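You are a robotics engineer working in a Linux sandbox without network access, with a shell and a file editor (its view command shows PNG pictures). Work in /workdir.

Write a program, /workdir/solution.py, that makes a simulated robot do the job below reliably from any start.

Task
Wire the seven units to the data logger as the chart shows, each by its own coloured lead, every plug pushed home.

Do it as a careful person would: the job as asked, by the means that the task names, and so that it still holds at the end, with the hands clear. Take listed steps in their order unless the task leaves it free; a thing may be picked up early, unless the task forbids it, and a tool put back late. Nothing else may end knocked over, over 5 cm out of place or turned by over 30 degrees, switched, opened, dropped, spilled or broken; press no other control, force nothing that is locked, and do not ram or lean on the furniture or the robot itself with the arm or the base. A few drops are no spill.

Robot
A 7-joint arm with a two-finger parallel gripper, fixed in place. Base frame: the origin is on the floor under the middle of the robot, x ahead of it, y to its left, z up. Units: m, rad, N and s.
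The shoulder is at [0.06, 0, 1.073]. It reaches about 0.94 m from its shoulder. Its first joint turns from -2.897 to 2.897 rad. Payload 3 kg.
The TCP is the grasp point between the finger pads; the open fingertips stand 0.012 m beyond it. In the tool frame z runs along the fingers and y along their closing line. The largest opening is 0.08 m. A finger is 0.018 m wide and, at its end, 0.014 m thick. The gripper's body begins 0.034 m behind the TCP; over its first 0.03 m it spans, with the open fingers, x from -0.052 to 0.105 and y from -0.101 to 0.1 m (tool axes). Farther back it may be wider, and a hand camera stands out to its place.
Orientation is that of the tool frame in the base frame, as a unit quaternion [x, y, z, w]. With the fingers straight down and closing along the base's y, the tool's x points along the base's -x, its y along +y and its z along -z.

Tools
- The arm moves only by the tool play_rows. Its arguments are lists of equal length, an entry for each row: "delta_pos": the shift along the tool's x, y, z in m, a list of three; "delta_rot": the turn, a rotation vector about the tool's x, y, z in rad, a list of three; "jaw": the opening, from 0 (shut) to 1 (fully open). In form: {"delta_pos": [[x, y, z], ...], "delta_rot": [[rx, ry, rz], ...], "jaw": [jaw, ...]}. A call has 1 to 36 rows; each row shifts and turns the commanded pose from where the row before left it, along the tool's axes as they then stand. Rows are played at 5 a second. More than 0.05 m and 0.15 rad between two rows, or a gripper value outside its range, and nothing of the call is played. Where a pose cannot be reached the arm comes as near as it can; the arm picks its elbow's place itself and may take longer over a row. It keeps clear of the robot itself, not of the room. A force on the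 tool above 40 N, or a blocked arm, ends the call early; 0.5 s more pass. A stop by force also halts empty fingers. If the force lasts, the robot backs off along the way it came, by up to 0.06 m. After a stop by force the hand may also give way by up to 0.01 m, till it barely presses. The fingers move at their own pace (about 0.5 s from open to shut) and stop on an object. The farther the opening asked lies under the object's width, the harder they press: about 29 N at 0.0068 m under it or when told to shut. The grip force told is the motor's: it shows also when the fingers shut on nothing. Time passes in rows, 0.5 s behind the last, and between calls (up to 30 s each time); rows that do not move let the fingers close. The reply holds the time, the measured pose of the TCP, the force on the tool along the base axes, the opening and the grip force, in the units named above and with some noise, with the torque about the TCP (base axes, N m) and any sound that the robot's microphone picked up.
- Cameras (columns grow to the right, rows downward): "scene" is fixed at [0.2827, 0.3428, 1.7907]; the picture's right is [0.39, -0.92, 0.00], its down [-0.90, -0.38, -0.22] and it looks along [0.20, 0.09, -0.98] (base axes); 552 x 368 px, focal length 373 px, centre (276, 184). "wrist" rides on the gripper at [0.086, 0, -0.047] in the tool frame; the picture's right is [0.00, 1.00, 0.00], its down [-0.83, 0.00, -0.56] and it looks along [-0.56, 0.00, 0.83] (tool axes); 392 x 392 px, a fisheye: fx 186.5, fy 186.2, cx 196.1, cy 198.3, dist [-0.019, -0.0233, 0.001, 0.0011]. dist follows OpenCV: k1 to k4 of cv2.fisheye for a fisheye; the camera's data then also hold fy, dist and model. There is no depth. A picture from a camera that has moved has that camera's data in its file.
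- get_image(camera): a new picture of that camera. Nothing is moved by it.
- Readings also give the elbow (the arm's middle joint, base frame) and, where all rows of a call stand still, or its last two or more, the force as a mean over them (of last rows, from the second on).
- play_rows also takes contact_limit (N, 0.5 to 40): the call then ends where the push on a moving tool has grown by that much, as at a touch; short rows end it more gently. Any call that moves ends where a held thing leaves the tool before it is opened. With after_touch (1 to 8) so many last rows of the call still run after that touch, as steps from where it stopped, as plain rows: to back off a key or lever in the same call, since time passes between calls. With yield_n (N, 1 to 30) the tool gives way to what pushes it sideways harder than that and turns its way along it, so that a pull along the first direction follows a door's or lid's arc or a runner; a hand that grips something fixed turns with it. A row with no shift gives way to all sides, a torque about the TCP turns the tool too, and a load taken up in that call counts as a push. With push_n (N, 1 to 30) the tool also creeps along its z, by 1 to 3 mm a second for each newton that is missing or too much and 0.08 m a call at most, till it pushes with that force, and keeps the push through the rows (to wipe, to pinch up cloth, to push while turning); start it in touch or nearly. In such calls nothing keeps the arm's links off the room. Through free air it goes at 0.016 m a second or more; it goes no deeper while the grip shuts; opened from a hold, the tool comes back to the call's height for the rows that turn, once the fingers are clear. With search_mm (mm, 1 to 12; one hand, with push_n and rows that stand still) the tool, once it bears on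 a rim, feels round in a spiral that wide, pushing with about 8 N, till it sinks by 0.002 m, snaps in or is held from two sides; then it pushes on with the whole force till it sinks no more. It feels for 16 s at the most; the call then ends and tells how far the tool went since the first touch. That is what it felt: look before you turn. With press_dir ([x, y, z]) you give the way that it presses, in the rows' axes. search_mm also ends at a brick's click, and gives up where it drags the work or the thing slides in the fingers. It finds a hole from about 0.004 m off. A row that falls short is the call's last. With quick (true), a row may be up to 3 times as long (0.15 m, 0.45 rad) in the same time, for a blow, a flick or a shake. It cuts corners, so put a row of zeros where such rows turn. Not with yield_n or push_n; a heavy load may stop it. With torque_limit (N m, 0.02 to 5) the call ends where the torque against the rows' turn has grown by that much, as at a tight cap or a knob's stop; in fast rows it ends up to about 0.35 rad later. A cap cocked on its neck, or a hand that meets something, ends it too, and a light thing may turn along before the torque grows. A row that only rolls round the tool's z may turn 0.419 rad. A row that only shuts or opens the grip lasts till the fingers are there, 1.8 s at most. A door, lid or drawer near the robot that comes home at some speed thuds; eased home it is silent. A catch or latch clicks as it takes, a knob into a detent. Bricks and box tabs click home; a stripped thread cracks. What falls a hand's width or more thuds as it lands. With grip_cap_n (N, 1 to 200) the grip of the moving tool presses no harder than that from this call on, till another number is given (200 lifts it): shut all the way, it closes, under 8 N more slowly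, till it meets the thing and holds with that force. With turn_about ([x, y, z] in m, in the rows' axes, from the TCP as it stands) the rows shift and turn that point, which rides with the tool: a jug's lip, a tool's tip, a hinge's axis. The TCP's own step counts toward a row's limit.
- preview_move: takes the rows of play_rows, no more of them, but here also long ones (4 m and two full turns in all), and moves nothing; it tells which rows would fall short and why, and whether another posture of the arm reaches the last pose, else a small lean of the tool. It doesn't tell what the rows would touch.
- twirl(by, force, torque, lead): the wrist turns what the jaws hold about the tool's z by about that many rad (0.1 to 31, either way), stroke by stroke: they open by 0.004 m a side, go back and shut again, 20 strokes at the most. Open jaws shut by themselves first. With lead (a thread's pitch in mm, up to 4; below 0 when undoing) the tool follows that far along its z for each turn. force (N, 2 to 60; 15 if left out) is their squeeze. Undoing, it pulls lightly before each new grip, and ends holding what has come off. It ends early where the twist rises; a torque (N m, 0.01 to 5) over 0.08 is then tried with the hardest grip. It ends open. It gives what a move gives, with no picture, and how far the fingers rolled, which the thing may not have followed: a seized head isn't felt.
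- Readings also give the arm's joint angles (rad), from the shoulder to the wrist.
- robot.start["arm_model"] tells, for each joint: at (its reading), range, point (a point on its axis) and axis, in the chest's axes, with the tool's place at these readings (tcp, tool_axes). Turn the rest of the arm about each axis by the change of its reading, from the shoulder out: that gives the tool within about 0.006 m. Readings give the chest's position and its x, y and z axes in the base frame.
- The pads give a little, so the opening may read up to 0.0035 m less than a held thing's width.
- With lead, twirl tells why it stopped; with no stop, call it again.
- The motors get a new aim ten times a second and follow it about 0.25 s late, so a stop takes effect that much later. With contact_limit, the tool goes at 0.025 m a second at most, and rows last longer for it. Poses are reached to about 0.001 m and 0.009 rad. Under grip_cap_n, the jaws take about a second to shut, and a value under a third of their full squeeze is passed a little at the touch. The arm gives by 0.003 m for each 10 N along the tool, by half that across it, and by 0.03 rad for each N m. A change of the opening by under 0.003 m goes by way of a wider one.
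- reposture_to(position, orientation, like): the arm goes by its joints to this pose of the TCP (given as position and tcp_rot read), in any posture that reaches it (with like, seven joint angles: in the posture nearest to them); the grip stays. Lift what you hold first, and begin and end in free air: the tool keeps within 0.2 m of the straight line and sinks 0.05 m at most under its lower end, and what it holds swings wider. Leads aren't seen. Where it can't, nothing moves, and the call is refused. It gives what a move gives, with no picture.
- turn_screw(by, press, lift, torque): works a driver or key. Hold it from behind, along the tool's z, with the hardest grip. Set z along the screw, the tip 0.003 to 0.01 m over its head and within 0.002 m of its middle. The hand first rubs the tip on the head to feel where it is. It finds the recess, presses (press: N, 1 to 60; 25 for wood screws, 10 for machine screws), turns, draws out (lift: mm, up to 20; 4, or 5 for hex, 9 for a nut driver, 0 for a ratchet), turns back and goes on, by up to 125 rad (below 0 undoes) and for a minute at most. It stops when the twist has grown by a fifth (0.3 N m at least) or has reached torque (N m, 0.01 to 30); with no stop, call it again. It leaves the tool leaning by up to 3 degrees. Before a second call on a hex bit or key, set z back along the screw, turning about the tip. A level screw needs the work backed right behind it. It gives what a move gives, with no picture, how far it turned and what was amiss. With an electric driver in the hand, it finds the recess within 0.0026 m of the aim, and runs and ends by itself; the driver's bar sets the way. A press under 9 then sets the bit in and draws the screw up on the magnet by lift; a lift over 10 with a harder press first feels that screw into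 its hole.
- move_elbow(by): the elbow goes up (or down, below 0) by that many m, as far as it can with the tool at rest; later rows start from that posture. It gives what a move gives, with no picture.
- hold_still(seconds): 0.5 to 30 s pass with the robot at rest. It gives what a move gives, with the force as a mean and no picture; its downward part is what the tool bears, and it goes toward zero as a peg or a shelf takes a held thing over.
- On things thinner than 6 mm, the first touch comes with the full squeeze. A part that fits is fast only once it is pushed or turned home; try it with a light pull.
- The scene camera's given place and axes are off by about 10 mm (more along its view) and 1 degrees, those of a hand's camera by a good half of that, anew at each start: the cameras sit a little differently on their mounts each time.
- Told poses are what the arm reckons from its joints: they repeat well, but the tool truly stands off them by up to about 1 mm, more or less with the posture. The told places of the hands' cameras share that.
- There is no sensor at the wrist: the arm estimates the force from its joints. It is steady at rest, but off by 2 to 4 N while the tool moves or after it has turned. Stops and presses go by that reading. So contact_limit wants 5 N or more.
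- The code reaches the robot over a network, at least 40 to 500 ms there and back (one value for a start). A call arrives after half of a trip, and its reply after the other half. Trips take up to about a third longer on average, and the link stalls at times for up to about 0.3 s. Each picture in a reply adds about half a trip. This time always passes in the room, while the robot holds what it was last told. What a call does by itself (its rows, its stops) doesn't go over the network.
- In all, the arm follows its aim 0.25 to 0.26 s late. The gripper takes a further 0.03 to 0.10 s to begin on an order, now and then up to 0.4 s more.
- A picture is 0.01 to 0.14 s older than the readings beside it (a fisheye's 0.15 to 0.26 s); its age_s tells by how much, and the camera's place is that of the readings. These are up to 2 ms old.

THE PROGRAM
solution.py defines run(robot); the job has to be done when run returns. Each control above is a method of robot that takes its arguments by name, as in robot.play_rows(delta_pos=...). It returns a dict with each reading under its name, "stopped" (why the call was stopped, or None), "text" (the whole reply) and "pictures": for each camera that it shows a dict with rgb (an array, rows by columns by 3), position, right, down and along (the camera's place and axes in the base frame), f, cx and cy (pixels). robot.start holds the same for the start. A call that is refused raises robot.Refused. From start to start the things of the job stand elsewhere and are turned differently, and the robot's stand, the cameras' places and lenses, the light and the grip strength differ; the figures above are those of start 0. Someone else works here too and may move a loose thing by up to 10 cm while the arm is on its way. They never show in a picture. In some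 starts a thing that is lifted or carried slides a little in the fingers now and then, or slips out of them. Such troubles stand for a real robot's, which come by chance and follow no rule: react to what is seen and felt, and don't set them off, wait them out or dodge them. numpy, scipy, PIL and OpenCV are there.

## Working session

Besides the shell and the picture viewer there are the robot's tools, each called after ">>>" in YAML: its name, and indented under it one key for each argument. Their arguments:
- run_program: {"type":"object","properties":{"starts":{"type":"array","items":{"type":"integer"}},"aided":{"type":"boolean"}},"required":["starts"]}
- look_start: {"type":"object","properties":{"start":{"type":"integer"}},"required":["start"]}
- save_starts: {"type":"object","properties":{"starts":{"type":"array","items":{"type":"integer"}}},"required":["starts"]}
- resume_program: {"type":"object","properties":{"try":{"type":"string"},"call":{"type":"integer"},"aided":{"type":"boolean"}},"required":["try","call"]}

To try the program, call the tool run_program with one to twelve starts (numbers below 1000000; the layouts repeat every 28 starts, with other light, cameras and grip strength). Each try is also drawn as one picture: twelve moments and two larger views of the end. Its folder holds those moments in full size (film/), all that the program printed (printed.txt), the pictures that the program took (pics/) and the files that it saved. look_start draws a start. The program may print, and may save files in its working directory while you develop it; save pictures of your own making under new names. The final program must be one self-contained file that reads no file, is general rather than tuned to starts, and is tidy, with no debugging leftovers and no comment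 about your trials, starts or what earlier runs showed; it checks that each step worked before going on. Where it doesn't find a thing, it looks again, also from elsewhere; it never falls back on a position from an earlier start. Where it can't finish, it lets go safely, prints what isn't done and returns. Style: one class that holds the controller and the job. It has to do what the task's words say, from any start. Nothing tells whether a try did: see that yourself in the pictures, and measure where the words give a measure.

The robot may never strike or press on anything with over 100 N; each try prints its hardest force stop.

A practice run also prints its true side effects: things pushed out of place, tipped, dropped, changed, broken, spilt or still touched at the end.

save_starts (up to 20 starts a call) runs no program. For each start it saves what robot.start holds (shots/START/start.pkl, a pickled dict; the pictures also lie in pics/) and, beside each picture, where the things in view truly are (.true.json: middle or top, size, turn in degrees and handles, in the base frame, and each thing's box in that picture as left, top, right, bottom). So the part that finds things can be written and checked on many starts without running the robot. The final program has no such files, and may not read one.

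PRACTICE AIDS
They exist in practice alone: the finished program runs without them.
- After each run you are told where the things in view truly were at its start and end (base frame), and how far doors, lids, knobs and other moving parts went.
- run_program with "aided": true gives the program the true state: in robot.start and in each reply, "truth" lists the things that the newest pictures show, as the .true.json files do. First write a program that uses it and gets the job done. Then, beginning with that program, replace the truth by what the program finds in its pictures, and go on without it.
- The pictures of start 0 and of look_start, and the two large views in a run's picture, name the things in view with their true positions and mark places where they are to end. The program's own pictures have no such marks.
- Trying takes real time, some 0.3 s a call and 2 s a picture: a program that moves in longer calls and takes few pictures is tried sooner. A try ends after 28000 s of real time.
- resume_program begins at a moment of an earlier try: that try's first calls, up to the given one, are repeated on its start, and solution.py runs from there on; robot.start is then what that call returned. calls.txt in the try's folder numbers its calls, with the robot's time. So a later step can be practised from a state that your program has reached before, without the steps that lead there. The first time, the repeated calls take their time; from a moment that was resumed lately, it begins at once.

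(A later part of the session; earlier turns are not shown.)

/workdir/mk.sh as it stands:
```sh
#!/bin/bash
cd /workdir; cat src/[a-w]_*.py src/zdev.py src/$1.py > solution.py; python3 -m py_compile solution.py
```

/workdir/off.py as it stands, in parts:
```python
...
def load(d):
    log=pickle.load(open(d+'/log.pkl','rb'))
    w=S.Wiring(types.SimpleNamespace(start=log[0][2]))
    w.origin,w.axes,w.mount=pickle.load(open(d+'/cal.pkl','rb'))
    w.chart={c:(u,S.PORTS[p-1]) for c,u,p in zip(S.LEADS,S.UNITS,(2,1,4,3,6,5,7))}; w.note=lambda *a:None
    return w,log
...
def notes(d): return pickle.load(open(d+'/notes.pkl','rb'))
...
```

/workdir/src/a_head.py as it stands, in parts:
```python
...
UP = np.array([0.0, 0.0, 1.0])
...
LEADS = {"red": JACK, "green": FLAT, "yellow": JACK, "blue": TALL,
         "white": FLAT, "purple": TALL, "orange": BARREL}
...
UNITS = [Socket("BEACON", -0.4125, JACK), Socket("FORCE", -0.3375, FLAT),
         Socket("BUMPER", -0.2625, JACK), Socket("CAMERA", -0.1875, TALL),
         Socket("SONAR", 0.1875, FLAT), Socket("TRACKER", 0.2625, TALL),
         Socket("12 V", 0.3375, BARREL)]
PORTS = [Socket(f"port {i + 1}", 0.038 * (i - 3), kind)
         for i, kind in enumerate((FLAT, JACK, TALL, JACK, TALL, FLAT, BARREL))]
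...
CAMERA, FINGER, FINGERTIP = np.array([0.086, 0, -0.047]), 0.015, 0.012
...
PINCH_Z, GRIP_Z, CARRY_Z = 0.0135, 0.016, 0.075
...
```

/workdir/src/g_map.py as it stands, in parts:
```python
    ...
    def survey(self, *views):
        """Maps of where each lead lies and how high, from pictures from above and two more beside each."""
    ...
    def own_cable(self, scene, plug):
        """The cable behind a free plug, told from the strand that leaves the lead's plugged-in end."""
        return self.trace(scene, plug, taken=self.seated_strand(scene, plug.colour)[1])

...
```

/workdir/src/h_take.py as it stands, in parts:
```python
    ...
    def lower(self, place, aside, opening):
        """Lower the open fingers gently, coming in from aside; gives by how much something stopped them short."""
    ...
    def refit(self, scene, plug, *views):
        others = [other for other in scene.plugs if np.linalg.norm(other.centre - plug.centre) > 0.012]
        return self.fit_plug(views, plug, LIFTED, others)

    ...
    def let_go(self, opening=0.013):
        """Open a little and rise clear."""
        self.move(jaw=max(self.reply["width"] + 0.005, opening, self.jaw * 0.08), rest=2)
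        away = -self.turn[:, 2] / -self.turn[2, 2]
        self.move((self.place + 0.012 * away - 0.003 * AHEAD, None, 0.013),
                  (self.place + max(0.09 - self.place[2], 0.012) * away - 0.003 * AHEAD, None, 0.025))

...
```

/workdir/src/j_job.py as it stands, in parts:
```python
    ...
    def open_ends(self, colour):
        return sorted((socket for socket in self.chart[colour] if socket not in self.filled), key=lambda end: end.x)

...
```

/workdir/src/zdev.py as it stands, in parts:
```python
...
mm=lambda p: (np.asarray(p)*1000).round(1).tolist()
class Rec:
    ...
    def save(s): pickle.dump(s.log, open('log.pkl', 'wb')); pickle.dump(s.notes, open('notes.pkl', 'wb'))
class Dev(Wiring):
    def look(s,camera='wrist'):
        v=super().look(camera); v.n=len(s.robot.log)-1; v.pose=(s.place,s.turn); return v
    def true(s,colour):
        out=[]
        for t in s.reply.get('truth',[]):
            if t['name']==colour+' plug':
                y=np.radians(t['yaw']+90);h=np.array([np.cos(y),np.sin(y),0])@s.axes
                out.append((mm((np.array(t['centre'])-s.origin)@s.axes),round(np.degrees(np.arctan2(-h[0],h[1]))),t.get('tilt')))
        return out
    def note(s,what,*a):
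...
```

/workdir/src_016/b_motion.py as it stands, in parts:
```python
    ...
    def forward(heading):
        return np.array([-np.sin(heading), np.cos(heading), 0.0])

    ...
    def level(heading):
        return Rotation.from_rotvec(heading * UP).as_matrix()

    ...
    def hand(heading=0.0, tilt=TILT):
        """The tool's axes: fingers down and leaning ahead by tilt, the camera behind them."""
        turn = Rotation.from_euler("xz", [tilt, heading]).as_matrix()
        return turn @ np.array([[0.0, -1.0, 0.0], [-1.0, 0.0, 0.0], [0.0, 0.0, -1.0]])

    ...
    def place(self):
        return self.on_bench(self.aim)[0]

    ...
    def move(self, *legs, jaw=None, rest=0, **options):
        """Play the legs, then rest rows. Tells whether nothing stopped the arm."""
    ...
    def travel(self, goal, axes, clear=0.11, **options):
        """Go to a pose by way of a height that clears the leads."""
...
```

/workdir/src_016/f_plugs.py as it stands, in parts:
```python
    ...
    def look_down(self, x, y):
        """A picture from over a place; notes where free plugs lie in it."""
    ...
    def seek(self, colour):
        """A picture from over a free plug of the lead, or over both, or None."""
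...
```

```bash
cd /workdir && sed -n '/blue->port 3/,$p' runs/018_start40/dev.txt | cut -c1-170 | head -90; cat tr.py sq.py t27.py
```

```text
[392] t=545 blue->port 3 at [-160.5, -14.6] -38 m0.89 grip None hold 14.4 b68 (c6.8 h-18 d66)
[392] t=545 blue->port 3 at [-188.7, -29.4] -16 m0.64 grip c7.5 h1 d6 sh RUN50 hold 5.1 b26 (c3.2 h-2 d26 AS-20)
   DRAW [392] t=545 blue [-188.7, -29.4] 5.1 b26 (c3.2 h-2 d26 AS-20) to [-298.7, -200.0]
     near [0.2, -0.6, 0.7] pitch 6 m0.54
[412] t=573 blue->port 3 at [-328.3, -199.7] 49 m0.87 grip c0.0 h49 d3 hold None
     near [0.2, -1.0, 3.1] pitch 3 m0.84
the fingers closed to 0.0191 m on the blue plug
[437] t=605 blue->port 3 at [-342.1, -172.4] 36 m0.89 grip c0.4 h36 d2 hold 0.5 b3 (c0.3 h36 d3 fl2)
[437] t=605 blue->port 3 at [-181.4, -28.5] -17 m0.77 grip c0.5 h-0 d2 hold None
     near [-0.5, 1.3, -0.8] pitch 3 m0.85
     hand port 3 tilt 13 w 0.0151 [([0.4, 2.2, 1.1], 91)]
     entry [0.1, -4.3, 0.2]  [-0.5, -3.3, -1.5]
     press [0.2, 0.7, 0.1] snap [-2.1, -1.8, 0.1]
[462] t=641 blue->CAMERA at [-334.2, -161.4] 37 m0.89 grip c0.4 h37 d2 hold None
     near [0.3, -0.4, 1.4] pitch 2 m0.87
the fingers closed to 0.0197 m on the blue plug
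[487] t=672 blue->CAMERA at [-354.8, -156.9] 26 m0.93 grip c0.0 h26 d2 hold None
     near [0.1, -0.8, 1.8] pitch -1 m0.88
the fingers closed to 0.0196 m on the blue plug
[512] t=702 blue->CAMERA at [-357.5, -168.6] 47 m0.88 grip c0.0 h47 d2 hold None
     near [0.3, -0.2, 1.7] pitch 4 m0.88
the fingers closed to 0.0195 m on the blue plug
[537] t=732 blue->CAMERA at [-341.5, -213.8] 77 m0.93 grip c0.0 h77 d2 hold None
     near [0.2, 0.1, 0.5] pitch -2 m0.91
the fingers closed to 0.0194 m on the blue plug
[562] t=764 blue->CAMERA at [-346.9, -185.6] 61 m0.94 grip c0.0 h61 d3 hold None
     near [0.3, 0.2, -0.4] pitch 6 m0.91
the fingers closed to 0.0133 m on the blue plug
[584] t=794 blue->CAMERA at [-342.2, -220.2] 76 m0.95 grip c0.0 h76 d2 hold None
     near [0.2, 0.4, 0.0] pitch 1 m0.93
the fingers closed to 0.0133 m on the blue plug
[609] t=826 blue->CAMERA at [-344.3, -215.6] 66 m0.90 grip c0.0 h66 d2 hold None
     near [-0.2, 1.1, -0.6] pitch 8 m0.87
the fingers closed to 0.0133 m on the blue plug
[631] t=855 blue->CAMERA at [-353.5, -226.7] 65 m0.90 grip c0.0 h65 d3 hold None
     near [-0.0, 1.2, -0.8] pitch 7 m0.88
the fingers closed to 0.0133 m on the blue plug
[653] t=884 blue->CAMERA at [-349.8, -219.5] 68 m0.90 grip c0.0 h68 d3 hold None
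     near [-0.4, 1.1, 0.0] pitch 6 m0.87
the fingers closed to 0.0133 m on the blue plug
[675] t=912 blue->CAMERA at [-363.6, -224.4] 58 m0.89 grip c0.0 h58 d3 hold None
     near [-0.1, 0.9, -0.4] pitch 11 m0.85
the fingers closed to 0.0133 m on the blue plug
[697] t=943 blue->CAMERA at [-364.9, -199.7] 53 m0.90 grip c0.0 h53 d2 hold None
     near [-0.2, 1.2, -0.8] pitch 11 m0.87
the fingers closed to 0.0133 m on the blue plug
[719] t=972 blue->CAMERA at [-378.8, -201.7] 45 m0.88 grip c0.0 h45 d2 hold None
     near [0.0, 1.0, -0.4] pitch 10 m0.85
the fingers closed to 0.0133 m on the blue plug
[744] t=1002 blue->CAMERA at [-335.0, -240.2] 36 m0.90 grip c0.0 h36 d3 hold None
     near [-0.1, 0.9, -0.7] pitch 9 m0.88
the fingers closed to 0.0132 m on the blue plug
[766] t=1031 blue->CAMERA at [-339.1, -248.1] 36 m0.90 grip c0.0 h36 d2 hold None
     near [-0.0, 0.7, -0.8] pitch 8 m0.89
the fingers closed to 0.0132 m on the blue plug
[788] t=1059 blue->CAMERA at [-313.2, -263.0] 42 m0.92 grip c0.0 h42 d3 hold None
     near [-0.3, -0.1, 0.2] pitch 7 m0.84
the fingers closed to 0.0132 m on the blue plug
[810] t=1089 blue->CAMERA at [-318.9, -274.3] 42 m0.92 grip c0.0 h42 d2 hold None
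     near [0.2, 0.4, -0.2] pitch 8 m0.89
the fingers closed to 0.0133 m on the blue plug
[835] t=1122 blue->CAMERA at [-285.9, -313.7] 51 m0.92 grip c0.0 h51 d3 hold None
     near [0.2, 0.5, -0.8] pitch 9 m0.90
the fingers closed to 0.0134 m on the blue plug
[857] t=1151 blue->CAMERA at [-290.8, -335.6] 63 m0.93 grip c0.5 h63 d3 sh hold None
     near [0.3, 0.6, -0.5] pitch 5 m0.90
the fingers closed to 0.0133 m on the blue plug
[934] t=1236 blue->CAMERA at [-160.0, -292.6] 162 m0.00 grip None hold 2.1 b28 (c0.3 h119 d29)
   DRAW [934] t=1236 blue [-160.0, -292.6] 2.1 b28 (c0.3 h119 d29) to [-180.0, -80.0]
   HOOKED? [945] t=1260 [([-290.8, -142.0, 18.1], 142, 60)]
[957] t=1269 blue->CAMERA at [-302.7, -150.1] 44 m0.87 grip c13.1 h52 d3 hold 9.6 b48 (c8.3 h9 d47 fl5)
     near [-0.4, 0.8, -1.0] pitch 8 m0.78
the fingers closed to 0.0131 m on the blue plug
[980] t=1300 blue->CAMERA at [-306.1, -154.7] 10 m0.86 grip c1.5 h2 d6 sh hold None
     near [0.1, 0.2, 1.7] pitch 10 m0.84
the fingers closed to 0.0131 m on the blue plug
     seat FORCE [1.0, 0.6, 0.1] m0.96
     seat BEACON [0.6, 0.8, -1.8] m0.94
     seat BUMPER [0.0, 1.1, -0.0] m0.96
     seat port 1 [-0.6, 0.3, -1.4] m0.93
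     seat port 2 [-0.5, -0.0, -1.0] m0.95
     seat port 4 [0.1, 0.1, -0.8] m0.96
     seat port 3 [0.0, 0.5, -1.7] m0.95
     seat port 5 [-0.2, 0.8, -1.3] m0.94
     seat port 6 [-0.3, -1.3, -0.7] m0.96
     seat port 7 [0.2, 0.6, -0.6] m0.96
     seat TRACKER [0.6, -0.1, -0.7] m0.92
     seat SONAR [-0.5, -0.8, -0.6] m0.94
     seat 12 V [0.3, -0.0, 0.3] m0.92
Not done: the blue lead is not plugged into CAMERA.
from off import *
d=sys.argv[1]; a,b=int(sys.argv[2]),int(sys.argv[3]); cols=sys.argv[4:]
w,log=load(d)
mm=lambda p:(np.asarray(p)*1000).round().astype(int).tolist()
for n,(name,kw,r) in enumerate(log):
    if not a<=n<=b or name=='preview_move': continue
    out=[]
    for t in r.get('truth',[]):
        if t['name'].endswith('plug') and t['name'].split()[0] in cols:
            y=np.radians(t['yaw']+90);h=np.array([np.cos(y),np.sin(y),0])@w.axes
            out.append((t['name'][0],mm((np.array(t['centre'])-w.origin)@w.axes),round(np.degrees(np.arctan2(-h[0],h[1]))),t.get('tilt')))
    s=''
    if 'position' in r: s=f"{mm((np.array(r['position'])-w.origin)@w.axes)} F{(np.array(r['wrist_force'])@w.axes).round().astype(int).tolist()} w{r['width']*1000:.1f}"
    print(n,name[:4],s,(r.get('stopped') or '')[:45],[l for l in r['text'].split('\n') if l.startswith('heard')] or '',out)
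# sq.py RUN a b : top views of each survey with the chosen plan
from off import *
d='runs/'+sys.argv[1]; a,b=int(sys.argv[2]),int(sys.argv[3]); xc=float(sys.argv[4]) if len(sys.argv)>4 else None
w,log=load(d); N=notes(d); ims=[]; seen=set()
for what,n,args,pose,fl in N:
    if what!='plan' or not a<=n<=b or n in seen: continue
    seen.add(n); plans=[x for x in N if x[0]=='plan' and x[1]==n]; draws=[x for x in N if x[0]=='draw' and x[1]==n]
    vs=[w.view(log[k][2]['pictures']['wrist']) for k in args[0][::3]]; p=P(args[1])
    v=min(vs,key=lambda v:abs(w.eye(v)[0][0]-p.centre[0])); x0=p.centre[0] if xc is None else xc; s=0.0009
    G=w.grid(x0+np.arange(-0.2,0.2,s),np.arange(0.03,-0.3,-s),0.005)
    im=w.pick(v.rgb,w.project(v,G),cv2.INTER_CUBIC)[...,::-1]; im=(im*110/np.median(im[im>5])).clip(0,255).astype(np.uint8).copy()
    px=lambda q:((q-G[0,0])[...,:2]*[1,-1]/s).astype(np.int32)
    for x in plans:
        p=P(x[2][1]); cv2.arrowedLine(im,tuple(px(p.centre).tolist()),tuple(px(p.centre+0.02*p.axes[:,1]).tolist()),(255,255,0),1)
    shown=[(S.Grip(*x[2][2][1]),(255,0,255)) for x in draws] or [(S.Grip(*x[2][2]),(0,255,0)) for x in plans if x[2][2]]
    for q,c in shown:
        for sg in (-1,1):
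            R=np.array([[sg*q.opening/2,-.009,0],[sg*(q.opening/2+.014),-.009,0],[sg*(q.opening/2+.014),.009,0],[sg*q.opening/2,.009,0]])@w.level(q.heading).T+q.place
            cv2.polylines(im,[px(R),px(R-q.run*w.forward(q.heading)+q.aside*w.level(q.heading)[:,0])],True,c,1)
    for x in draws: cv2.circle(im,tuple(px(x[2][3]).tolist()),7,(255,0,255),2)
    cv2.putText(im,f'{n} {p.colour}',(5,im.shape[0]-8),0,0.6,(0,255,255),2); ims.append(im)
C=4; ims=ims[:12]
while len(ims)%C: ims.append(ims[0]*0)
cv2.imwrite('v/a.png',np.vstack([np.hstack(ims[i:i+C]) for i in range(0,len(ims),C)]))
from off import *
w,log=load('runs/'+sys.argv[1]); ims=[]
for n in map(int,sys.argv[2:]):
    r=log[n][2]; p=r.get('pictures',{}).get('wrist')
    if p is None: print(n,'no pic',log[n][0]); continue
    im=cv2.resize(p['rgb'][...,::-1],None,fx=1.5,fy=1.5,interpolation=cv2.INTER_CUBIC); cv2.putText(im,str(n),(5,20),0,0.7,(0,255,255),2); ims.append(im)
while len(ims)%3: ims.append(ims[0]*0)
cv2.imwrite('v/a.png',np.vstack([np.hstack(ims[i:i+3]) for i in range(0,len(ims),3)]))
```

```bash
cd /workdir && python3 sq.py 018_start40 385 600 2>&1 | tail -3
```

```text
(no output)
```

View /workdir/v/a.png

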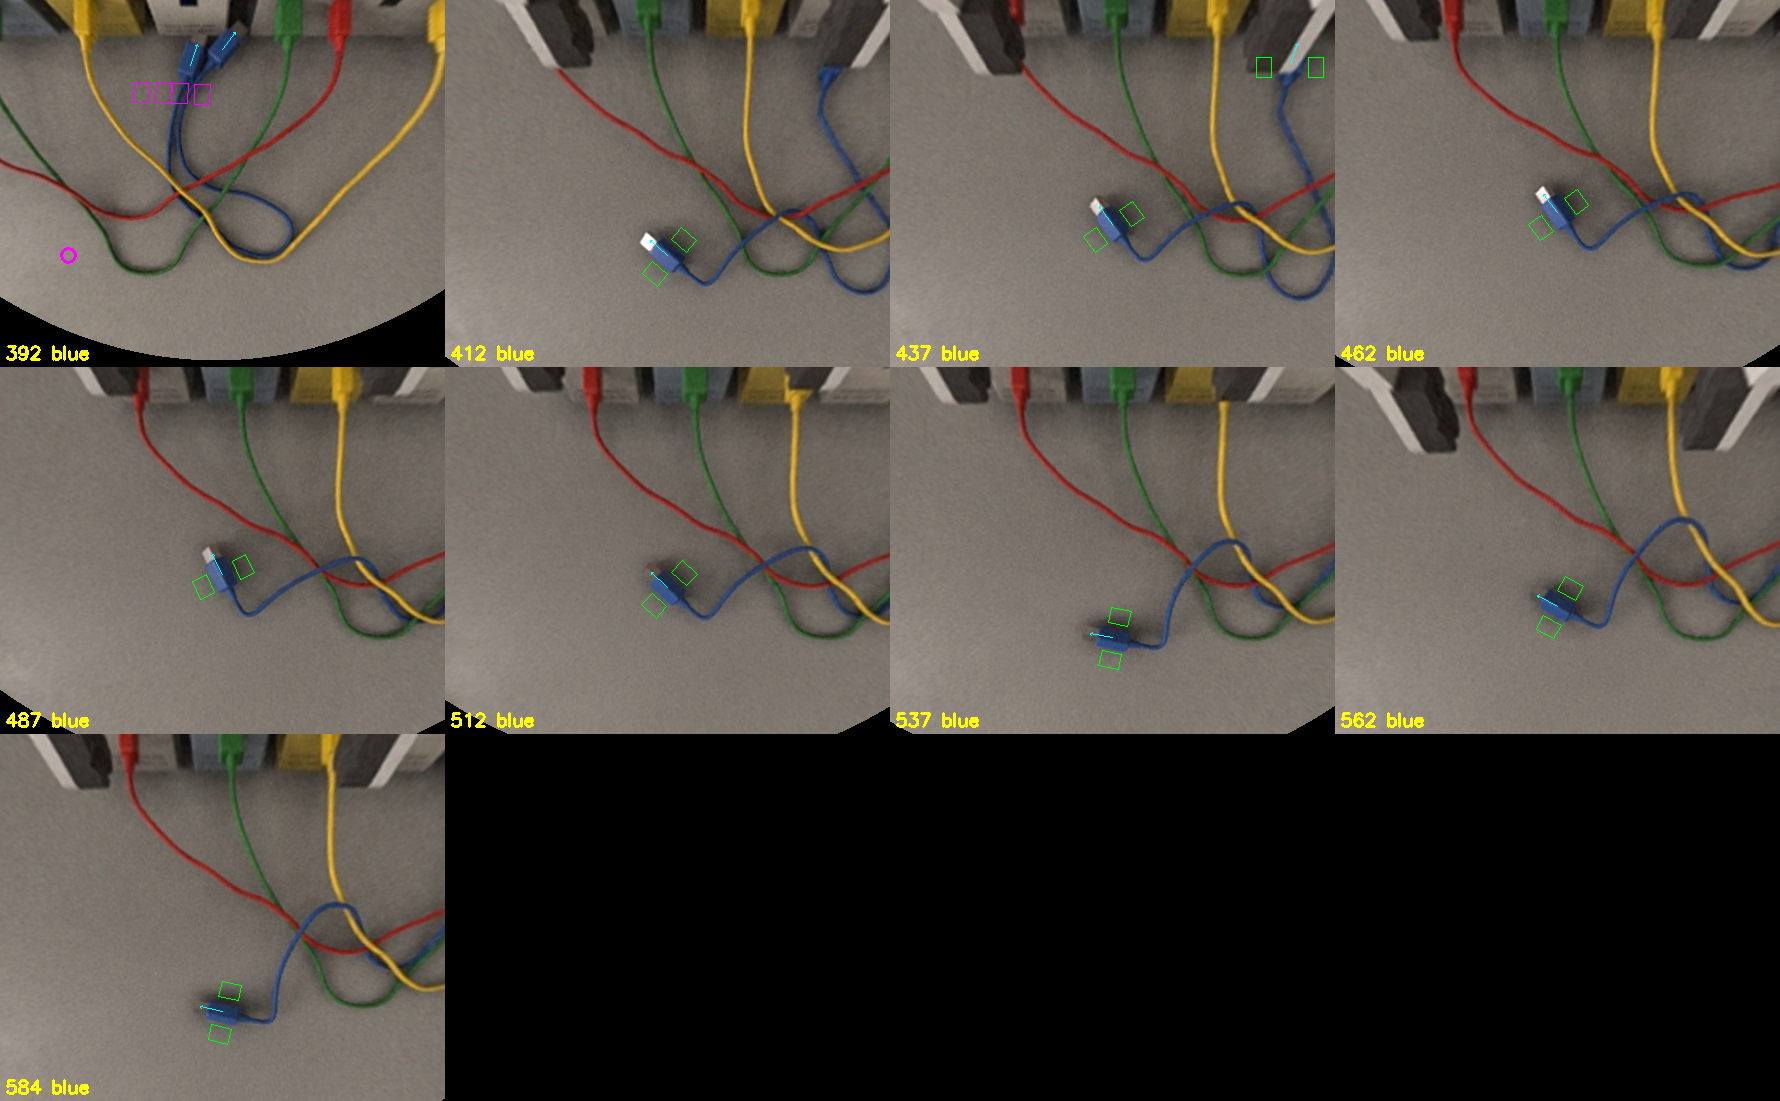

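```bash
cd /workdir && python3 tr.py runs/018_start40 388 440 blue | cut -c1-200; python3 tr.py runs/018_start40 460 490 blue | cut -c1-200
```

```text
388 play [-120, -102, 142] F[0, 1, 1] w80.0   [('b', [-188, -24, 7], -20, 90), ('b', [-159, -13, 7], -40, 90)]
389 get_    [('b', [-188, -24, 7], -20, 90), ('b', [-159, -13, 7], -40, 90)]
391 play [-221, -102, 141] F[1, 2, -1] w80.0   [('b', [-188, -24, 7], -20, 90), ('b', [-159, -13, 7], -40, 90)]
392 get_    [('b', [-188, -24, 7], -20, 90), ('b', [-159, -13, 7], -40, 90)]
393 play [-195, -54, 80] F[1, 1, 1] w60.0   [('b', [-188, -24, 7], -20, 90), ('b', [-159, -13, 7], -40, 90)]
394 get_    [('b', [-188, -24, 7], -20, 90), ('b', [-159, -13, 7], -40, 90)]
395 play [-215, -54, 69] F[1, 1, 0] w21.0   [('b', [-188, -24, 7], -20, 90), ('b', [-159, -13, 7], -40, 90)]
396 play [-196, -55, 30] F[0, 0, 0] w21.0   [('b', [-188, -24, 7], -20, 90), ('b', [-159, -13, 7], -40, 90)]
397 play [-195, -54, 15] F[1, 0, 3] w21.0   [('b', [-188, -24, 7], -20, 90), ('b', [-159, -13, 10], -41, 102)]
398 play [-194, -55, 15] F[3, -4, 4] w5.2   [('b', [-188, -25, 8], -15, 90), ('b', [-154, -26, 10], -62, 102)]
399 play [-214, -56, 16] F[4, -6, 0] w5.0   [('b', [-210, -25, 9], -9, 89), ('b', [-178, -19, 9], -48, 98)]
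400 play [-299, -218, 31] F[2, 1, 2] w5.0   [('b', [-305, -186, 23], 10, 89), ('b', [-180, -25, 7], -16, 90)]
401 play [-299, -226, 20] F[-2, 2, 0] w5.0   [('b', [-305, -194, 12], 10, 89), ('b', [-180, -25, 7], -16, 90)]
402 play [-299, -226, 20] F[-1, 2, 0] w12.9   [('b', [-314, -201, 9], 32, 91), ('b', [-180, -25, 7], -16, 90)]
403 play [-298, -233, 88] F[-1, 1, -2] w12.8   [('b', [-329, -197, 10], 49, 90), ('b', [-180, -25, 7], -16, 90)]
405 play [-299, -127, 134] F[-1, 0, -1] w79.8   [('b', [-329, -197, 10], 49, 90), ('b', [-180, -25, 7], -16, 90)]
406 get_    [('b', [-329, -197, 10], 49, 90), ('b', [-180, -25, 7], -16, 90)]
408 play [-252, -173, 146] F[-1, 0, -1] w79.8   [('b', [-329, -197, 10], 49, 90), ('b', [-180, -25, 7], -16, 90)]
409 get_    [('b', [-329, -197, 10], 49, 90), ('b', [-180, -25, 7], -16, 90)]
411 play [-351, -173, 146] F[0, 0, -1] w79.8   [('b', [-329, -197, 10], 49, 90), ('b', [-180, -25, 7], -16, 90)]
412 get_    [('b', [-329, -197, 10], 49, 90), ('b', [-180, -25, 7], -16, 90)]
414 play [-327, -201, 80] F[-1, 2, 0] w59.8   [('b', [-329, -197, 10], 49, 90), ('b', [-180, -25, 7], -16, 90)]
415 get_    [('b', [-329, -197, 10], 49, 90), ('b', [-180, -25, 7], -16, 90)]
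416 play [-325, -201, 72] F[-2, 1, 0] w25.9   [('b', [-329, -197, 10], 49, 90), ('b', [-180, -25, 7], -16, 90)]
417 play [-325, -201, 32] F[-3, 0, 0] w25.9   [('b', [-329, -197, 10], 49, 90), ('b', [-180, -25, 7], -16, 90)]
418 play [-325, -201, 17] F[3, 0, 2] w25.9   [('b', [-329, -197, 10], 49, 90), ('b', [-180, -25, 7], -16, 90)]
419 play [-325, -201, 17] F[2, 0, 2] w19.2   [('b', [-329, -197, 10], 49, 90), ('b', [-180, -25, 7], -16, 90)]
420 play [-325, -201, 17] F[2, 1, 2] w26.3   [('b', [-329, -197, 10], 49, 90), ('b', [-180, -25, 7], -16, 90)]
421 play [-325, -201, 20] F[1, 0, 0] w26.3   [('b', [-329, -197, 10], 49, 90), ('b', [-180, -25, 7], -16, 90)]
422 play [-325, -201, 20] F[0, 1, -1] w19.1   [('b', [-329, -197, 10], 49, 90), ('b', [-180, -25, 7], -16, 90)]
424 play [-325, -201, 77] F[2, 0, 0] w19.1   [('b', [-318, -196, 70], -1, 90), ('b', [-180, -25, 7], -16, 90)]
425 play [-325, -201, 77] F[1, 0, 0] w40.1   [('b', [-342, -170, 11], 36, 90), ('b', [-180, -25, 7], -16, 90)]
426 play [-326, -202, 114] F[3, 1, 1] w40.1   [('b', [-342, -170, 11], 36, 90), ('b', [-180, -25, 7], -16, 90)]
427 play [-326, -202, 114] F[3, 2, 1] w45.1   [('b', [-342, -170, 11], 36, 90), ('b', [-180, -25, 7], -16, 90)]
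428 play [-325, -208, 126] F[1, 3, 0] w45.1   [('b', [-342, -170, 11], 36, 90), ('b', [-180, -25, 7], -16, 90)]
430 play [-326, -130, 132] F[0, 1, 1] w80.0   [('b', [-342, -170, 11], 36, 90), ('b', [-180, -25, 7], -16, 90)]
431 get_    [('b', [-342, -170, 11], 36, 90), ('b', [-180, -25, 7], -16, 90)]
433 play [-278, -176, 143] F[1, 4, 0] w80.0   [('b', [-342, -170, 11], 36, 90), ('b', [-180, -25, 7], -16, 90)]
434 get_    [('b', [-342, -170, 11], 36, 90), ('b', [-180, -25, 7], -16, 90)]
436 play [-378, -176, 142] F[1, 2, 0] w80.0   [('b', [-342, -170, 11], 36, 90), ('b', [-180, -25, 7], -16, 90)]
437 get_    [('b', [-342, -170, 11], 36, 90), ('b', [-180, -25, 7], -16, 90)]
439 play [-183, -30, 79] F[1, 1, -1] w60.0   [('b', [-342, -170, 11], 36, 90), ('b', [-180, -25, 7], -16, 90)]
440 get_    [('b', [-342, -170, 11], 36, 90), ('b', [-180, -25, 7], -16, 90)]
461 play [-392, -149, 144] F[1, 1, 0] w80.0   [('b', [-335, -159, 11], 35, 90), ('b', [-38, -11, 40], 0, 90)]
462 get_    [('b', [-335, -159, 11], 35, 90), ('b', [-38, -11, 40], 0, 90)]
464 play [-332, -163, 80] F[-1, 0, 2] w60.0   [('b', [-335, -159, 11], 35, 90), ('b', [-38, -11, 40], 0, 90)]
465 get_    [('b', [-335, -159, 11], 35, 90), ('b', [-38, -11, 40], 0, 90)]
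466 play [-332, -163, 73] F[0, -1, 1] w26.0   [('b', [-335, -159, 11], 35, 90), ('b', [-38, -11, 40], 0, 90)]
467 play [-332, -163, 33] F[0, -1, 3] w26.0   [('b', [-335, -159, 11], 35, 90), ('b', [-38, -11, 40], 0, 90)]
468 play [-332, -163, 17] F[1, 1, 0] w26.0   [('b', [-335, -159, 11], 35, 90), ('b', [-38, -11, 40], 0, 90)]
469 play [-332, -163, 17] F[1, 2, 0] w19.6   [('b', [-335, -158, 11], 36, 90), ('b', [-38, -11, 40], 0, 90)]
470 play [-332, -163, 17] F[1, 2, 0] w25.6   [('b', [-335, -158, 11], 35, 90), ('b', [-38, -11, 40], 0, 90)]
471 play [-332, -163, 21] F[-1, 1, -2] w25.6   [('b', [-335, -158, 11], 35, 90), ('b', [-38, -11, 40], 0, 90)]
472 play [-332, -163, 21] F[0, 1, -2] w19.7   [('b', [-335, -159, 11], 36, 90), ('b', [-38, -11, 40], 0, 90)]
474 play [-332, -162, 75] F[0, 4, -3] w19.6   [('b', [-339, -156, 69], -4, 94), ('b', [-38, -11, 40], 0, 90)]
475 play [-332, -163, 75] F[0, 4, -2] w39.6   [('b', [-355, -154, 11], 27, 90), ('b', [-38, -11, 40], 0, 90)]
476 play [-332, -163, 114] F[1, 2, -2] w39.6   [('b', [-355, -154, 11], 27, 90), ('b', [-38, -11, 40], 0, 90)]
477 play [-332, -163, 114] F[-1, 2, -1] w44.5   [('b', [-355, -154, 11], 27, 90), ('b', [-38, -11, 40], 0, 90)]
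478 play [-332, -169, 126] F[0, 3, -3] w44.5   [('b', [-355, -154, 11], 27, 90), ('b', [-38, -11, 40], 0, 90)]
480 play [-332, -92, 133] F[-1, 1, -2] w79.6   [('b', [-355, -154, 11], 27, 90), ('b', [-38, -11, 40], 0, 90)]
481 get_    [('b', [-355, -154, 11], 27, 90), ('b', [-38, -11, 40], 0, 90)]
483 play [-283, -138, 143] F[0, 1, -1] w79.6   [('b', [-355, -154, 11], 27, 90), ('b', [-38, -11, 40], 0, 90)]
484 get_    [('b', [-355, -154, 11], 27, 90), ('b', [-38, -11, 40], 0, 90)]
486 play [-383, -138, 143] F[1, 0, -1] w79.6   [('b', [-355, -154, 11], 27, 90), ('b', [-38, -11, 40], 0, 90)]
487 get_    [('b', [-355, -154, 11], 27, 90), ('b', [-38, -11, 40], 0, 90)]
489 play [-353, -159, 79] F[0, 3, -1] w59.6   [('b', [-355, -154, 11], 27, 90), ('b', [-38, -11, 40], 0, 90)]
490 get_    [('b', [-355, -154, 11], 27, 90), ('b', [-38, -11, 40], 0, 90)]
```

```bash
cd /workdir && cat src/x4.py; cat off.py; ls runs/018_start40; sed -n 555,590p runs/018_start40/calls.txt | cut -c1-120; python3 - <<'E'
import pickle,numpy as np
print([np.asarray(a).tolist() for a in pickle.load(open('runs/018_start40/cal.pkl','rb'))])
E
```

```text
CALS=[(502.1, [0.6904586157204851, 0.3401700879697461, 0.73959873586016], [[0.7074159119207765, 0.706797515248389, 0.0], [-0.706797515248389, 0.7074159119207764, 0.0], [0.0, 0.0, 1.0]], [0.0025469301670624253, -0.005605356365662452, -0.004471360101100574, 0.005233331788038789, -0.001109086030963221, -0.006383840302415238]), (632.1, [0.6551464622974169, 0.4474393479500636, 0.7405947288629414], [[0.707261144977173, 0.7069523836904279, 0.0], [-0.7069523836904279, 0.7072611449771731, 0.0], [0.0, 0.0, 0.9999999999999999]], [0.005732741720877086, 0.0033087944369716714, -0.014693106554246353, -0.01956403195099374, -0.007290955148261267, 0.007345382328946784]),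 (415.1, [0.6208649764996272, 0.34148006832060684, 0.7409033452936508], [[0.7075345300854903, 0.7066787733735213, 0.0], [-0.7066787733735213, 0.7075345300854904, 0.0], [0.0, 0.0, 1.0]], [-0.0006820669555552136, 0.004724169183224388, -0.005608157961883135, -0.0017628796971428699, -0.0032022448419646897, -0.0026454901040954366])]
def run(robot):
    rec=Rec(robot); w=Dev(rec)
    try:
        _,o,a,m=min(CALS,key=lambda c:abs(c[0]-robot.start['time_s'])); w.origin,w.axes,w.mount=map(np.array,(o,a,m)); w.note('found')
        for x in (-0.3,-0.05,0.2):
            w.hover([x,-0.125,0.2],-0.25)
            for dx in (-0.05,0.05): w.hover([x+dx,-0.175,0.2],-0.1)
        for eye,tilt in CHART_VIEWS: w.hover(eye,tilt)
    except Exception: traceback.print_exc(file=__import__('sys').stdout)
    finally: rec.save()
from geo import *
import solution as S, types, sys, time
def load(d):
    log=pickle.load(open(d+'/log.pkl','rb'))
    w=S.Wiring(types.SimpleNamespace(start=log[0][2]))
    w.origin,w.axes,w.mount=pickle.load(open(d+'/cal.pkl','rb'))
    w.chart={c:(u,S.PORTS[p-1]) for c,u,p in zip(S.LEADS,S.UNITS,(2,1,4,3,6,5,7))}; w.note=lambda *a:None
    return w,log
def hdg(axes): return np.degrees(np.arctan2(-axes[0,1],axes[1,1]))
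def draw(w,v,plugs,sc=3,img=None):
    im=cv2.resize(np.clip(v.rgb[...,::-1] if img is None else img,0,255).astype(np.uint8),None,fx=sc,fy=sc,interpolation=cv2.INTER_CUBIC)
    for p in plugs:
        for part in w.plug_parts(p.colour)[1:3]:
            c=(w.project(v,p.centre+part@p.axes.T)+0.5)*sc-0.5
            cv2.polylines(im,[(cv2.convexHull(c.astype(np.float32))*16).astype(np.int32)],True,(255,255,0),1,cv2.LINE_AA,4)
    return im
COL={'red':(0,0,255),'green':(0,200,0),'yellow':(0,255,255),'blue':(255,80,0),'white':(255,255,255),'purple':(200,0,160),'orange':(0,128,255)}
def maskimg(w,v): return sum(m[...,None]*np.array(COL[c],np.float32) for c,m in w.lead_masks(v).items())
mm=lambda p:(np.asarray(p)*1000).round(1).tolist()
def notes(d): return pickle.load(open(d+'/notes.pkl','rb'))
def P(t): return S.Plug(*t)
def truth(w,r,colour,near):
    best=None
    for t in r.get('truth',[]):
        if t['name']==colour+' plug':
            c=(np.array(t['centre'])-w.origin)@w.axes
            if np.linalg.norm(c-near)<0.02: best=(c,t)
    return best
cal.pkl
calls.txt
dev.txt
film
film.png
log.pkl
notes.pkl
pics
printed.txt
solution.py
555 760.2 s play_rows
556 760.4 s get_image
557 760.9 s preview_move
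558 762.4 s play_rows
559 762.6 s get_image
560 762.9 s preview_move
561 764.5 s play_rows
562 764.7 s get_image
563 767.0 s preview_move
564 769.9 s play_rows
565 770.1 s get_image
566 771.8 s play_rows
567 773.4 s play_rows
568 775.0 s play_rows
569 776.1 s play_rows
570 776.3 s preview_move
571 780.5 s play_rows
572 782.0 s play_rows
573 784.8 s play_rows
574 785.9 s play_rows
575 787.1 s play_rows
576 787.4 s preview_move
577 789.2 s play_rows
578 789.4 s get_image
579 789.9 s preview_move
580 791.4 s play_rows
581 791.5 s get_image
582 791.8 s preview_move
583 793.5 s play_rows
584 793.6 s get_image
585 795.6 s preview_move
586 798.9 s play_rows
587 799.1 s get_image
588 800.2 s play_rows
589 801.7 s play_rows
590 803.2 s play_rows
[[0.6900693833095394, 0.41086018102811234, 0.7399237281127667], [[0.7073494116886222, 0.70686406740176, 0.0], [-0.7068640674017601, 0.7073494116886223, 0.0], [0.0, 0.0, 0.9999999999999999]], [0.002482993640035222, -0.005669718877878739, -0.000872446929843046, -0.005726581151706379, -0.0032321396306878207, -0.0038021500644596054]]
```

```bash
cd /workdir && cat > mkx.py <<'E'
# mkx.py RUN call exp : build a resumable experiment
import sys,pickle,numpy as np,subprocess
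run,call,exp=sys.argv[1],int(sys.argv[2]),sys.argv[3]
cal=[np.asarray(a).tolist() for a in pickle.load(open(f'runs/{run}/cal.pkl','rb'))]
N=pickle.load(open(f'runs/{run}/notes.pkl','rb'))
filled=[n for n in N if n[1]<=call+3][-1][4]
last=N[-1][4]
open('src/xx.py','w').write(f'''
CAL={cal}; FILLED={filled}; LAST={last}
def run(robot):
    import contextlib, sys
    rec=Rec(robot); w=Dev(rec)
    w.origin,w.axes,w.mount=map(np.array,CAL); w.jaw=min(robot.start['width']/0.08,1)
    by={{s.name:s for s in UNITS+PORTS}}; w.filled={{by[n]:c for n,c in FILLED}}
    w.chart={{}}; ports={{c:by[n] for n,c in LAST if n.startswith('port')}}
    for c,u in zip(LEADS,UNITS): w.chart[c]=(u,ports.get(c) or [p for p in PORTS if p.kind==u.kind and p not in ports.values()][0])
    with open('dev.txt','w',buffering=1) as f, contextlib.redirect_stdout(f):
        try: w.note('found'); experiment(w)
        except Exception: traceback.print_exc(file=sys.stdout)
        finally: rec.save()
    print(open('dev.txt').read()[-3000:])
'''+open(f'src/{exp}.py').read())
subprocess.run(['./mk.sh','xx'])
E
cat > src/y0.py <<'E'
def find(w,colour,x):
    if not w.lying: w.look_down(x,-0.2)
    view=w.seek(colour); scene=w.survey(view)
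    plug=min([w.refit(scene,p,*scene.views) for p in scene.plugs if p.colour==colour],key=lambda p:abs(p.centre[0]-x))
    path=w.own_cable(scene,plug); w.note('plan',scene,plug,None,None,w.open_ends(colour)[0])
    print('true',w.true(colour),'bends',np.degrees(np.diff([w.heading(plug.axes)]+[h for _,h in path[:30]])).round().astype(int).tolist(),'z',[round(p[2]*1000) for p,_ in path[:30:3]])
    return scene,plug,path
def probe(w,plug):
    w.travel(np.r_[plug.centre[:2],0.08],w.hand(w.heading(plug.axes),0.1),jaw=0.03)
    w.lower(np.r_[plug.centre[:2],GRIP_Z],np.zeros(3),0.028); w.move(jaw=0,rest=1); print('PROBE',w.reply['width']); w.let_go()
def squeeze(w,path,i,span=3):
    a,b=path[max(i-span,0)],path[i+span]; heading=(a[1]+b[1])/2; place=(a[0]+b[0]+2*path[i][0])/4
    heading=(heading+np.pi/2)%np.pi-np.pi/2 if abs(heading)>2 else heading
    w.travel(np.r_[place[:2],0.07],w.hand(heading,0.05),jaw=0.03)
    w.lower(np.r_[place[:2],PINCH_Z],np.zeros(3),0.022); w.move(jaw=0,rest=2); print('squeeze',i,w.reply['width']); w.look(); w.let_go(0.02)
E
cat src/y0.py > src/y1.py; cat >> src/y1.py <<'E'
def experiment(w):
    for k in range(3):
        scene,plug,path=find(w,'blue',-0.33)
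        h=np.array([h for _,h in path[:25]]); bend=np.abs(h[6:]-h[:-6]); i=int(bend.argmax())+3
        squeeze(w,path,i)
    scene,plug,path=find(w,'blue',-0.33); probe(w,plug)
E
python3 mkx.py 018_start40 583 y1
```

```text
(no output)
```

>>> resume_program:
  try: "018_start40"
  call: 583
  aided: true

```text
start 40: the program ran to its end; ended at 875 s after 70 calls; force stops 0; side effects: none; picture: runs/019_start40/film.png
truly, at the start (base frame, m): red lead middle [0.41, 0.437, 0.743]; red plug middle [0.455, 0.568, 0.746], turned -29.0 degrees; red plug middle [0.497, 0.544, 0.746], turned -29.0 degrees; green lead middle [0.357, 0.507, 0.743]; green plug middle [0.353, 0.642, 0.746], turned -8.0 degrees; green plug middle [0.401, 0.635, 0.746], turned -8.0 degrees; yellow lead middle [0.512, 0.281, 0.743]; yellow plug middle [0.586, 0.397, 0.746], turned -43.0 degrees; yellow plug middle [0.621, 0.364, 0.746], turned -43.0 degrees; blue lead middle [0.478, 0.368, 0.743]; blue plug middle [0.521, 0.498, 0.747], turned -28.0 degrees; blue plug middle [0.563, 0.476, 0.747], turned -28.0 degrees; white lead middle [0.579, 0.172, 0.743]; white plug middle [0.715, 0.166, 0.746], turned -79.0 degrees; white plug middle [0.707, 0.213, 0.746], turned -78.0 degrees; purple lead middle [0.583, 0.226, 0.744]
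truly, at the end (base frame, m): red lead middle [0.442, 0.502, 0.764]; red plug middle [0.391, 0.695, 0.78], turned -44.0 degrees; red plug middle [0.629, 0.457, 0.78], turned -45.0 degrees; green lead middle [0.442, 0.472, 0.757]; green plug middle [0.442, 0.64, 0.78], turned -44.0 degrees; green plug middle [0.6, 0.482, 0.78], turned -45.0 degrees; yellow lead middle [0.502, 0.42, 0.76]; yellow plug middle [0.497, 0.589, 0.78], turned -45.0 degrees; yellow plug middle [0.683, 0.403, 0.78], turned -45.0 degrees; blue lead middle [0.462, 0.445, 0.762]; blue plug middle [0.279, 0.473, 0.749], turned 88.0 degrees; blue plug middle [0.656, 0.43, 0.78], turned -45.0 degrees; white lead middle [0.677, 0.222, 0.759]; white plug middle [0.814, 0.269, 0.78], turned -45.0 degrees; white plug middle [0.735, 0.348, 0.78], turned -45.0 degrees; purple lead middle [0.703, 0.21, 0.759]
frame [0.6901 0.4109 0.7399] mount [2.5, -5.7, -0.9, -5.7, -3.2, -3.8]
[12] t=802 blue->CAMERA at [-342.3, -220.4] 76 m0.96 grip None hold None
true [([-344.6, -218.3, 10.1], 76, 90), ([-37.6, -10.5, 40.1], 0, 90)] bends [6, 9, 9, 17, 29, 23, 3, 3, 3, 0, -3, -3, -3, 0, -3, -3, -3, -3, 0, -3, 0, 0, -3, -3, -6, -3, -6, -9, -6, -9] z [12, 12, 16, 19, 21, 23, 25, 28, 31, 33]
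squeeze 3 0.0025
[29] t=822 blue->CAMERA at [-339.7, -241.9] 118 m0.90 grip None hold None
true [([-341.1, -241.7, 10.1], 118, 90), ([-37.6, -10.5, 40.1], 0, 90)] bends [3, 3, 6, 11, 9, 9, 3, 6, 0, 3, -3, 0, -3, -3, -3, 0, -3, -3, 0, 0, -3, -3, -3, 0, -6, -3, -6, -6, -11, -3] z [10, 11, 15, 20, 24, 27, 29, 32, 36, 38]
squeeze 4 0.0027
[46] t=841 blue->CAMERA at [-336.2, -245.6] 130 m0.88 grip None hold None
true [([-337.5, -246.6, 9.1], 130, 90), ([-37.6, -10.5, 40.1], 0, 90)] bends [3, 3, 6, 6, 6, 6, 3, 3, 3, 0, -3, 0, -3, 0, -3, -3, -3, -3, 0, 0, -3, -3, 0, -3, -3, -6, -3, -3, -20, -3] z [9, 10, 15, 20, 24, 27, 30, 33, 36, 38]
squeeze 3 0.0027
[63] t=860 blue->CAMERA at [-333.0, -247.0] 133 m0.88 grip None hold None
true [([-334.0, -247.3, 9.1], 134, 90), ([-37.6, -10.5, 40.1], 0, 90)] bends [6, 0, 6, 6, 6, 3, 3, 3, 3, 0, -3, 0, -3, -3, -3, 0, -3, -3, 0, -3, 0, -3, -3, -3, -3, -3, 0, -23, -3, 3] z [10, 11, 16, 21, 26, 29, 33, 35, 39, 42]
PROBE 0.0134
```

```bash
cd /workdir; head -3 runs/019_start40/calls.txt; tail -12 runs/019_start40/calls.txt; python3 t27.py 019_start40 6 16 23 33 40 57
```

```text
1 4.5 s play_rows
2 4.7 s get_image
3 9.1 s play_rows
642 857.6 s play_rows
643 857.8 s get_image
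644 858.0 s preview_move
645 859.6 s play_rows
646 859.8 s get_image
647 866.1 s play_rows
648 867.5 s play_rows
649 868.9 s play_rows
650 870.6 s play_rows
651 871.6 s play_rows
652 872.9 s play_rows
653 874.6 s play_rows
16 no pic play_rows
33 no pic play_rows
```

View /workdir/v/a.png

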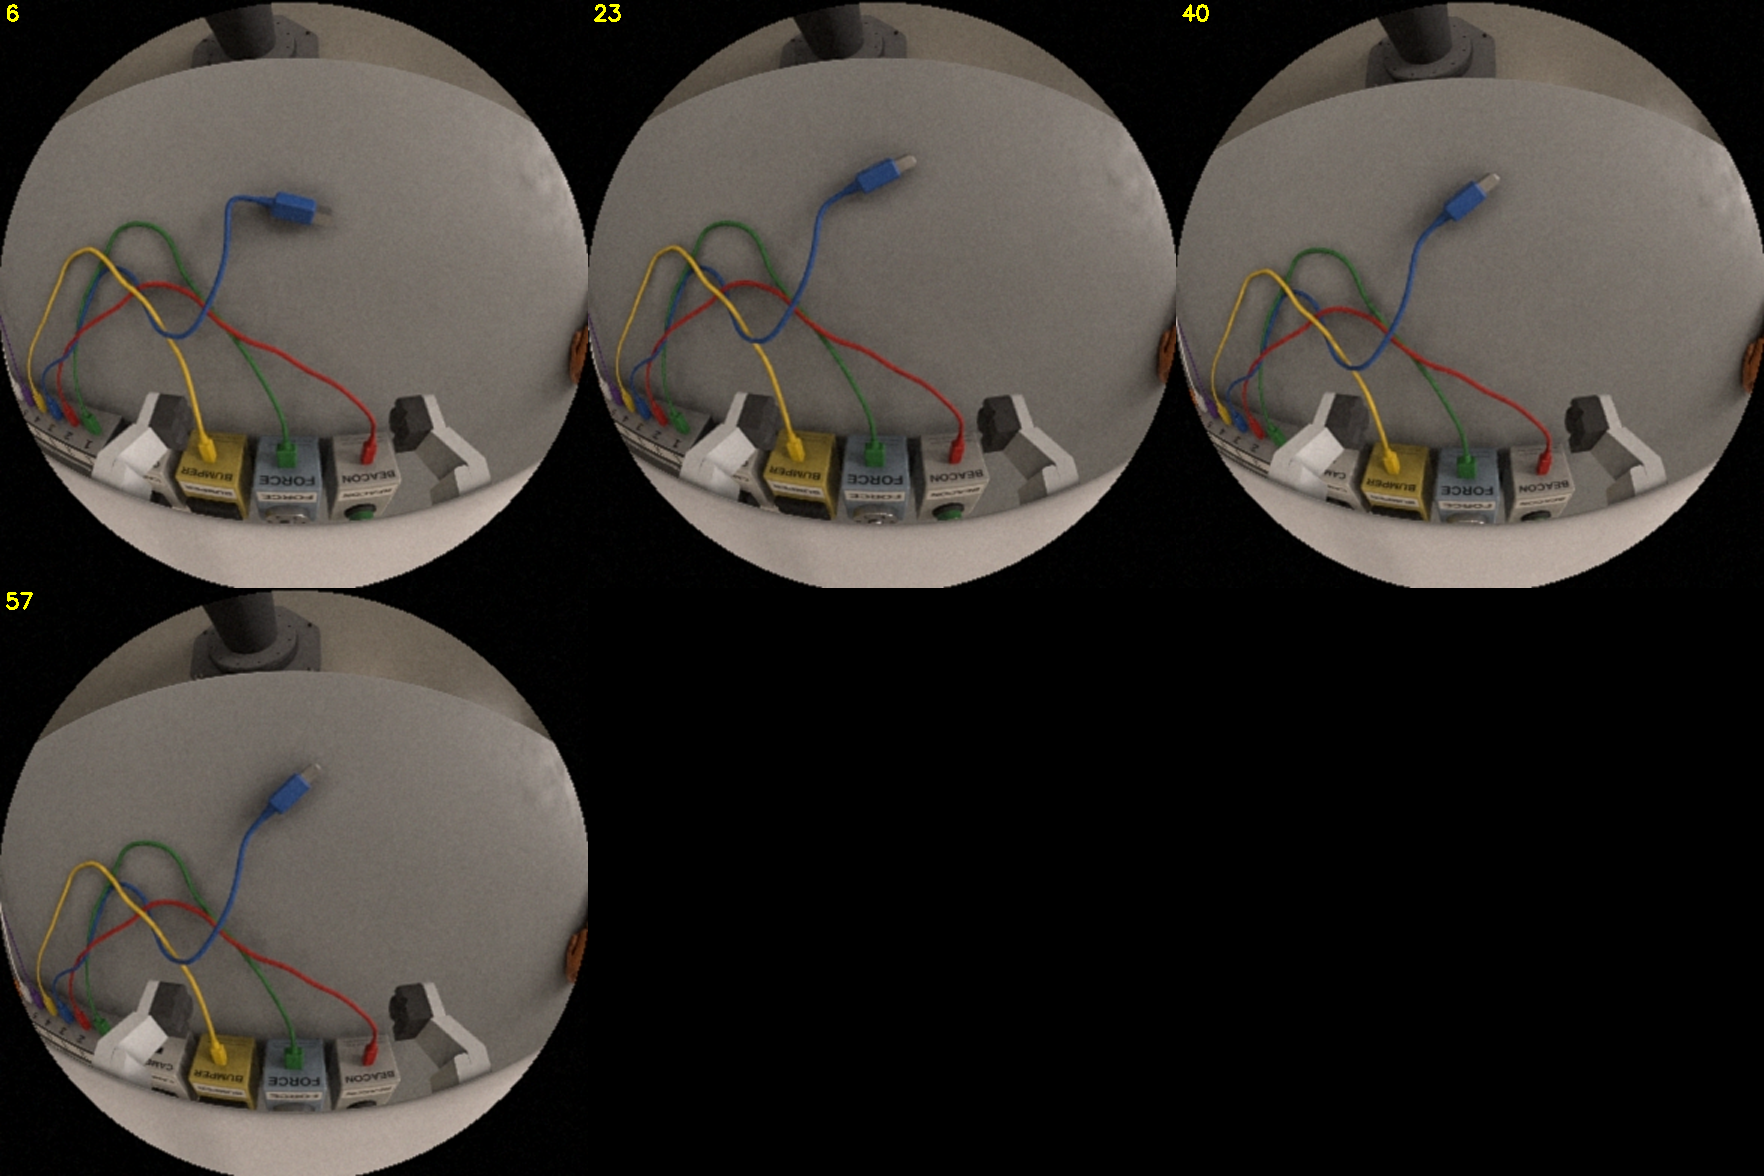

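```bash
cd /workdir && cat >> src/y0.py <<'E'
def tplug(w,colour,near):
    c,h,t=min(w.true(colour),key=lambda x:np.linalg.norm(np.array(x[0][:2])/1000-near[:2])); return np.array(c)/1000,np.radians(h)
def sweep(w,colour,near,side,height,roll=0.17,far=0.045,verbose=True):
    kind=LEADS[colour]; c,h=tplug(w,colour,near); e=side*w.level(h)[:,0]; gap=kind.width+0.002
    axes=Rotation.from_rotvec(-side*roll*w.forward(h)).as_matrix()@w.hand(h,0.05)
    lead=axes[:,1]*np.sign(axes[:,1]@e)*gap/2+axes[:,2]*FINGERTIP
    p0=np.r_[c[:2],height]-e*(0.011+0.014)-lead
    w.travel(p0+0.04*UP,axes,jaw=gap); w.move((p0,None,0.008),rest=1); out=[]
    for k in range(1,int(far/0.005)+1):
        w.move((p0+e*0.005*k+UP*np.clip(0.005*k-0.015,0,0.014)*np.sin(roll),None,0.0025)); q,_=tplug(w,colour,c+e*0.01)
        out.append((round((q-c)@e*1000),round(q[2]*1000,1),round(w.reply['wrist_force'][2])))
    q,h2=tplug(w,colour,c+e*0.01)
    here=w.place; w.move((np.r_[(here+axes[:,2]*0.009)[:2],GRIP_Z],w.hand(h,0.05),0.003),contact_limit=6); w.move(jaw=0,rest=1)
    print('sweep',side,height,out,'dh %.0f'%np.degrees(h2-h),'z',mm(w.place[2]),'W',w.reply['width']); w.let_go(); q,_=tplug(w,colour,q); print('   after',mm(q)); return q
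E
cat src/y0.py > src/y1.py; cat >> src/y1.py <<'E'
def experiment(w):
    w.move(rest=1); q=np.array([-0.34,-0.22,0])
    for side,height in ((1,0.012),(-1,0.012),(1,0.0105),(-1,0.0105),(1,0.0135),(-1,0.0135)): q=sweep(w,'blue',q,side,height)
E
python3 mkx.py 018_start40 583 y1
```

```text
(no output)
```

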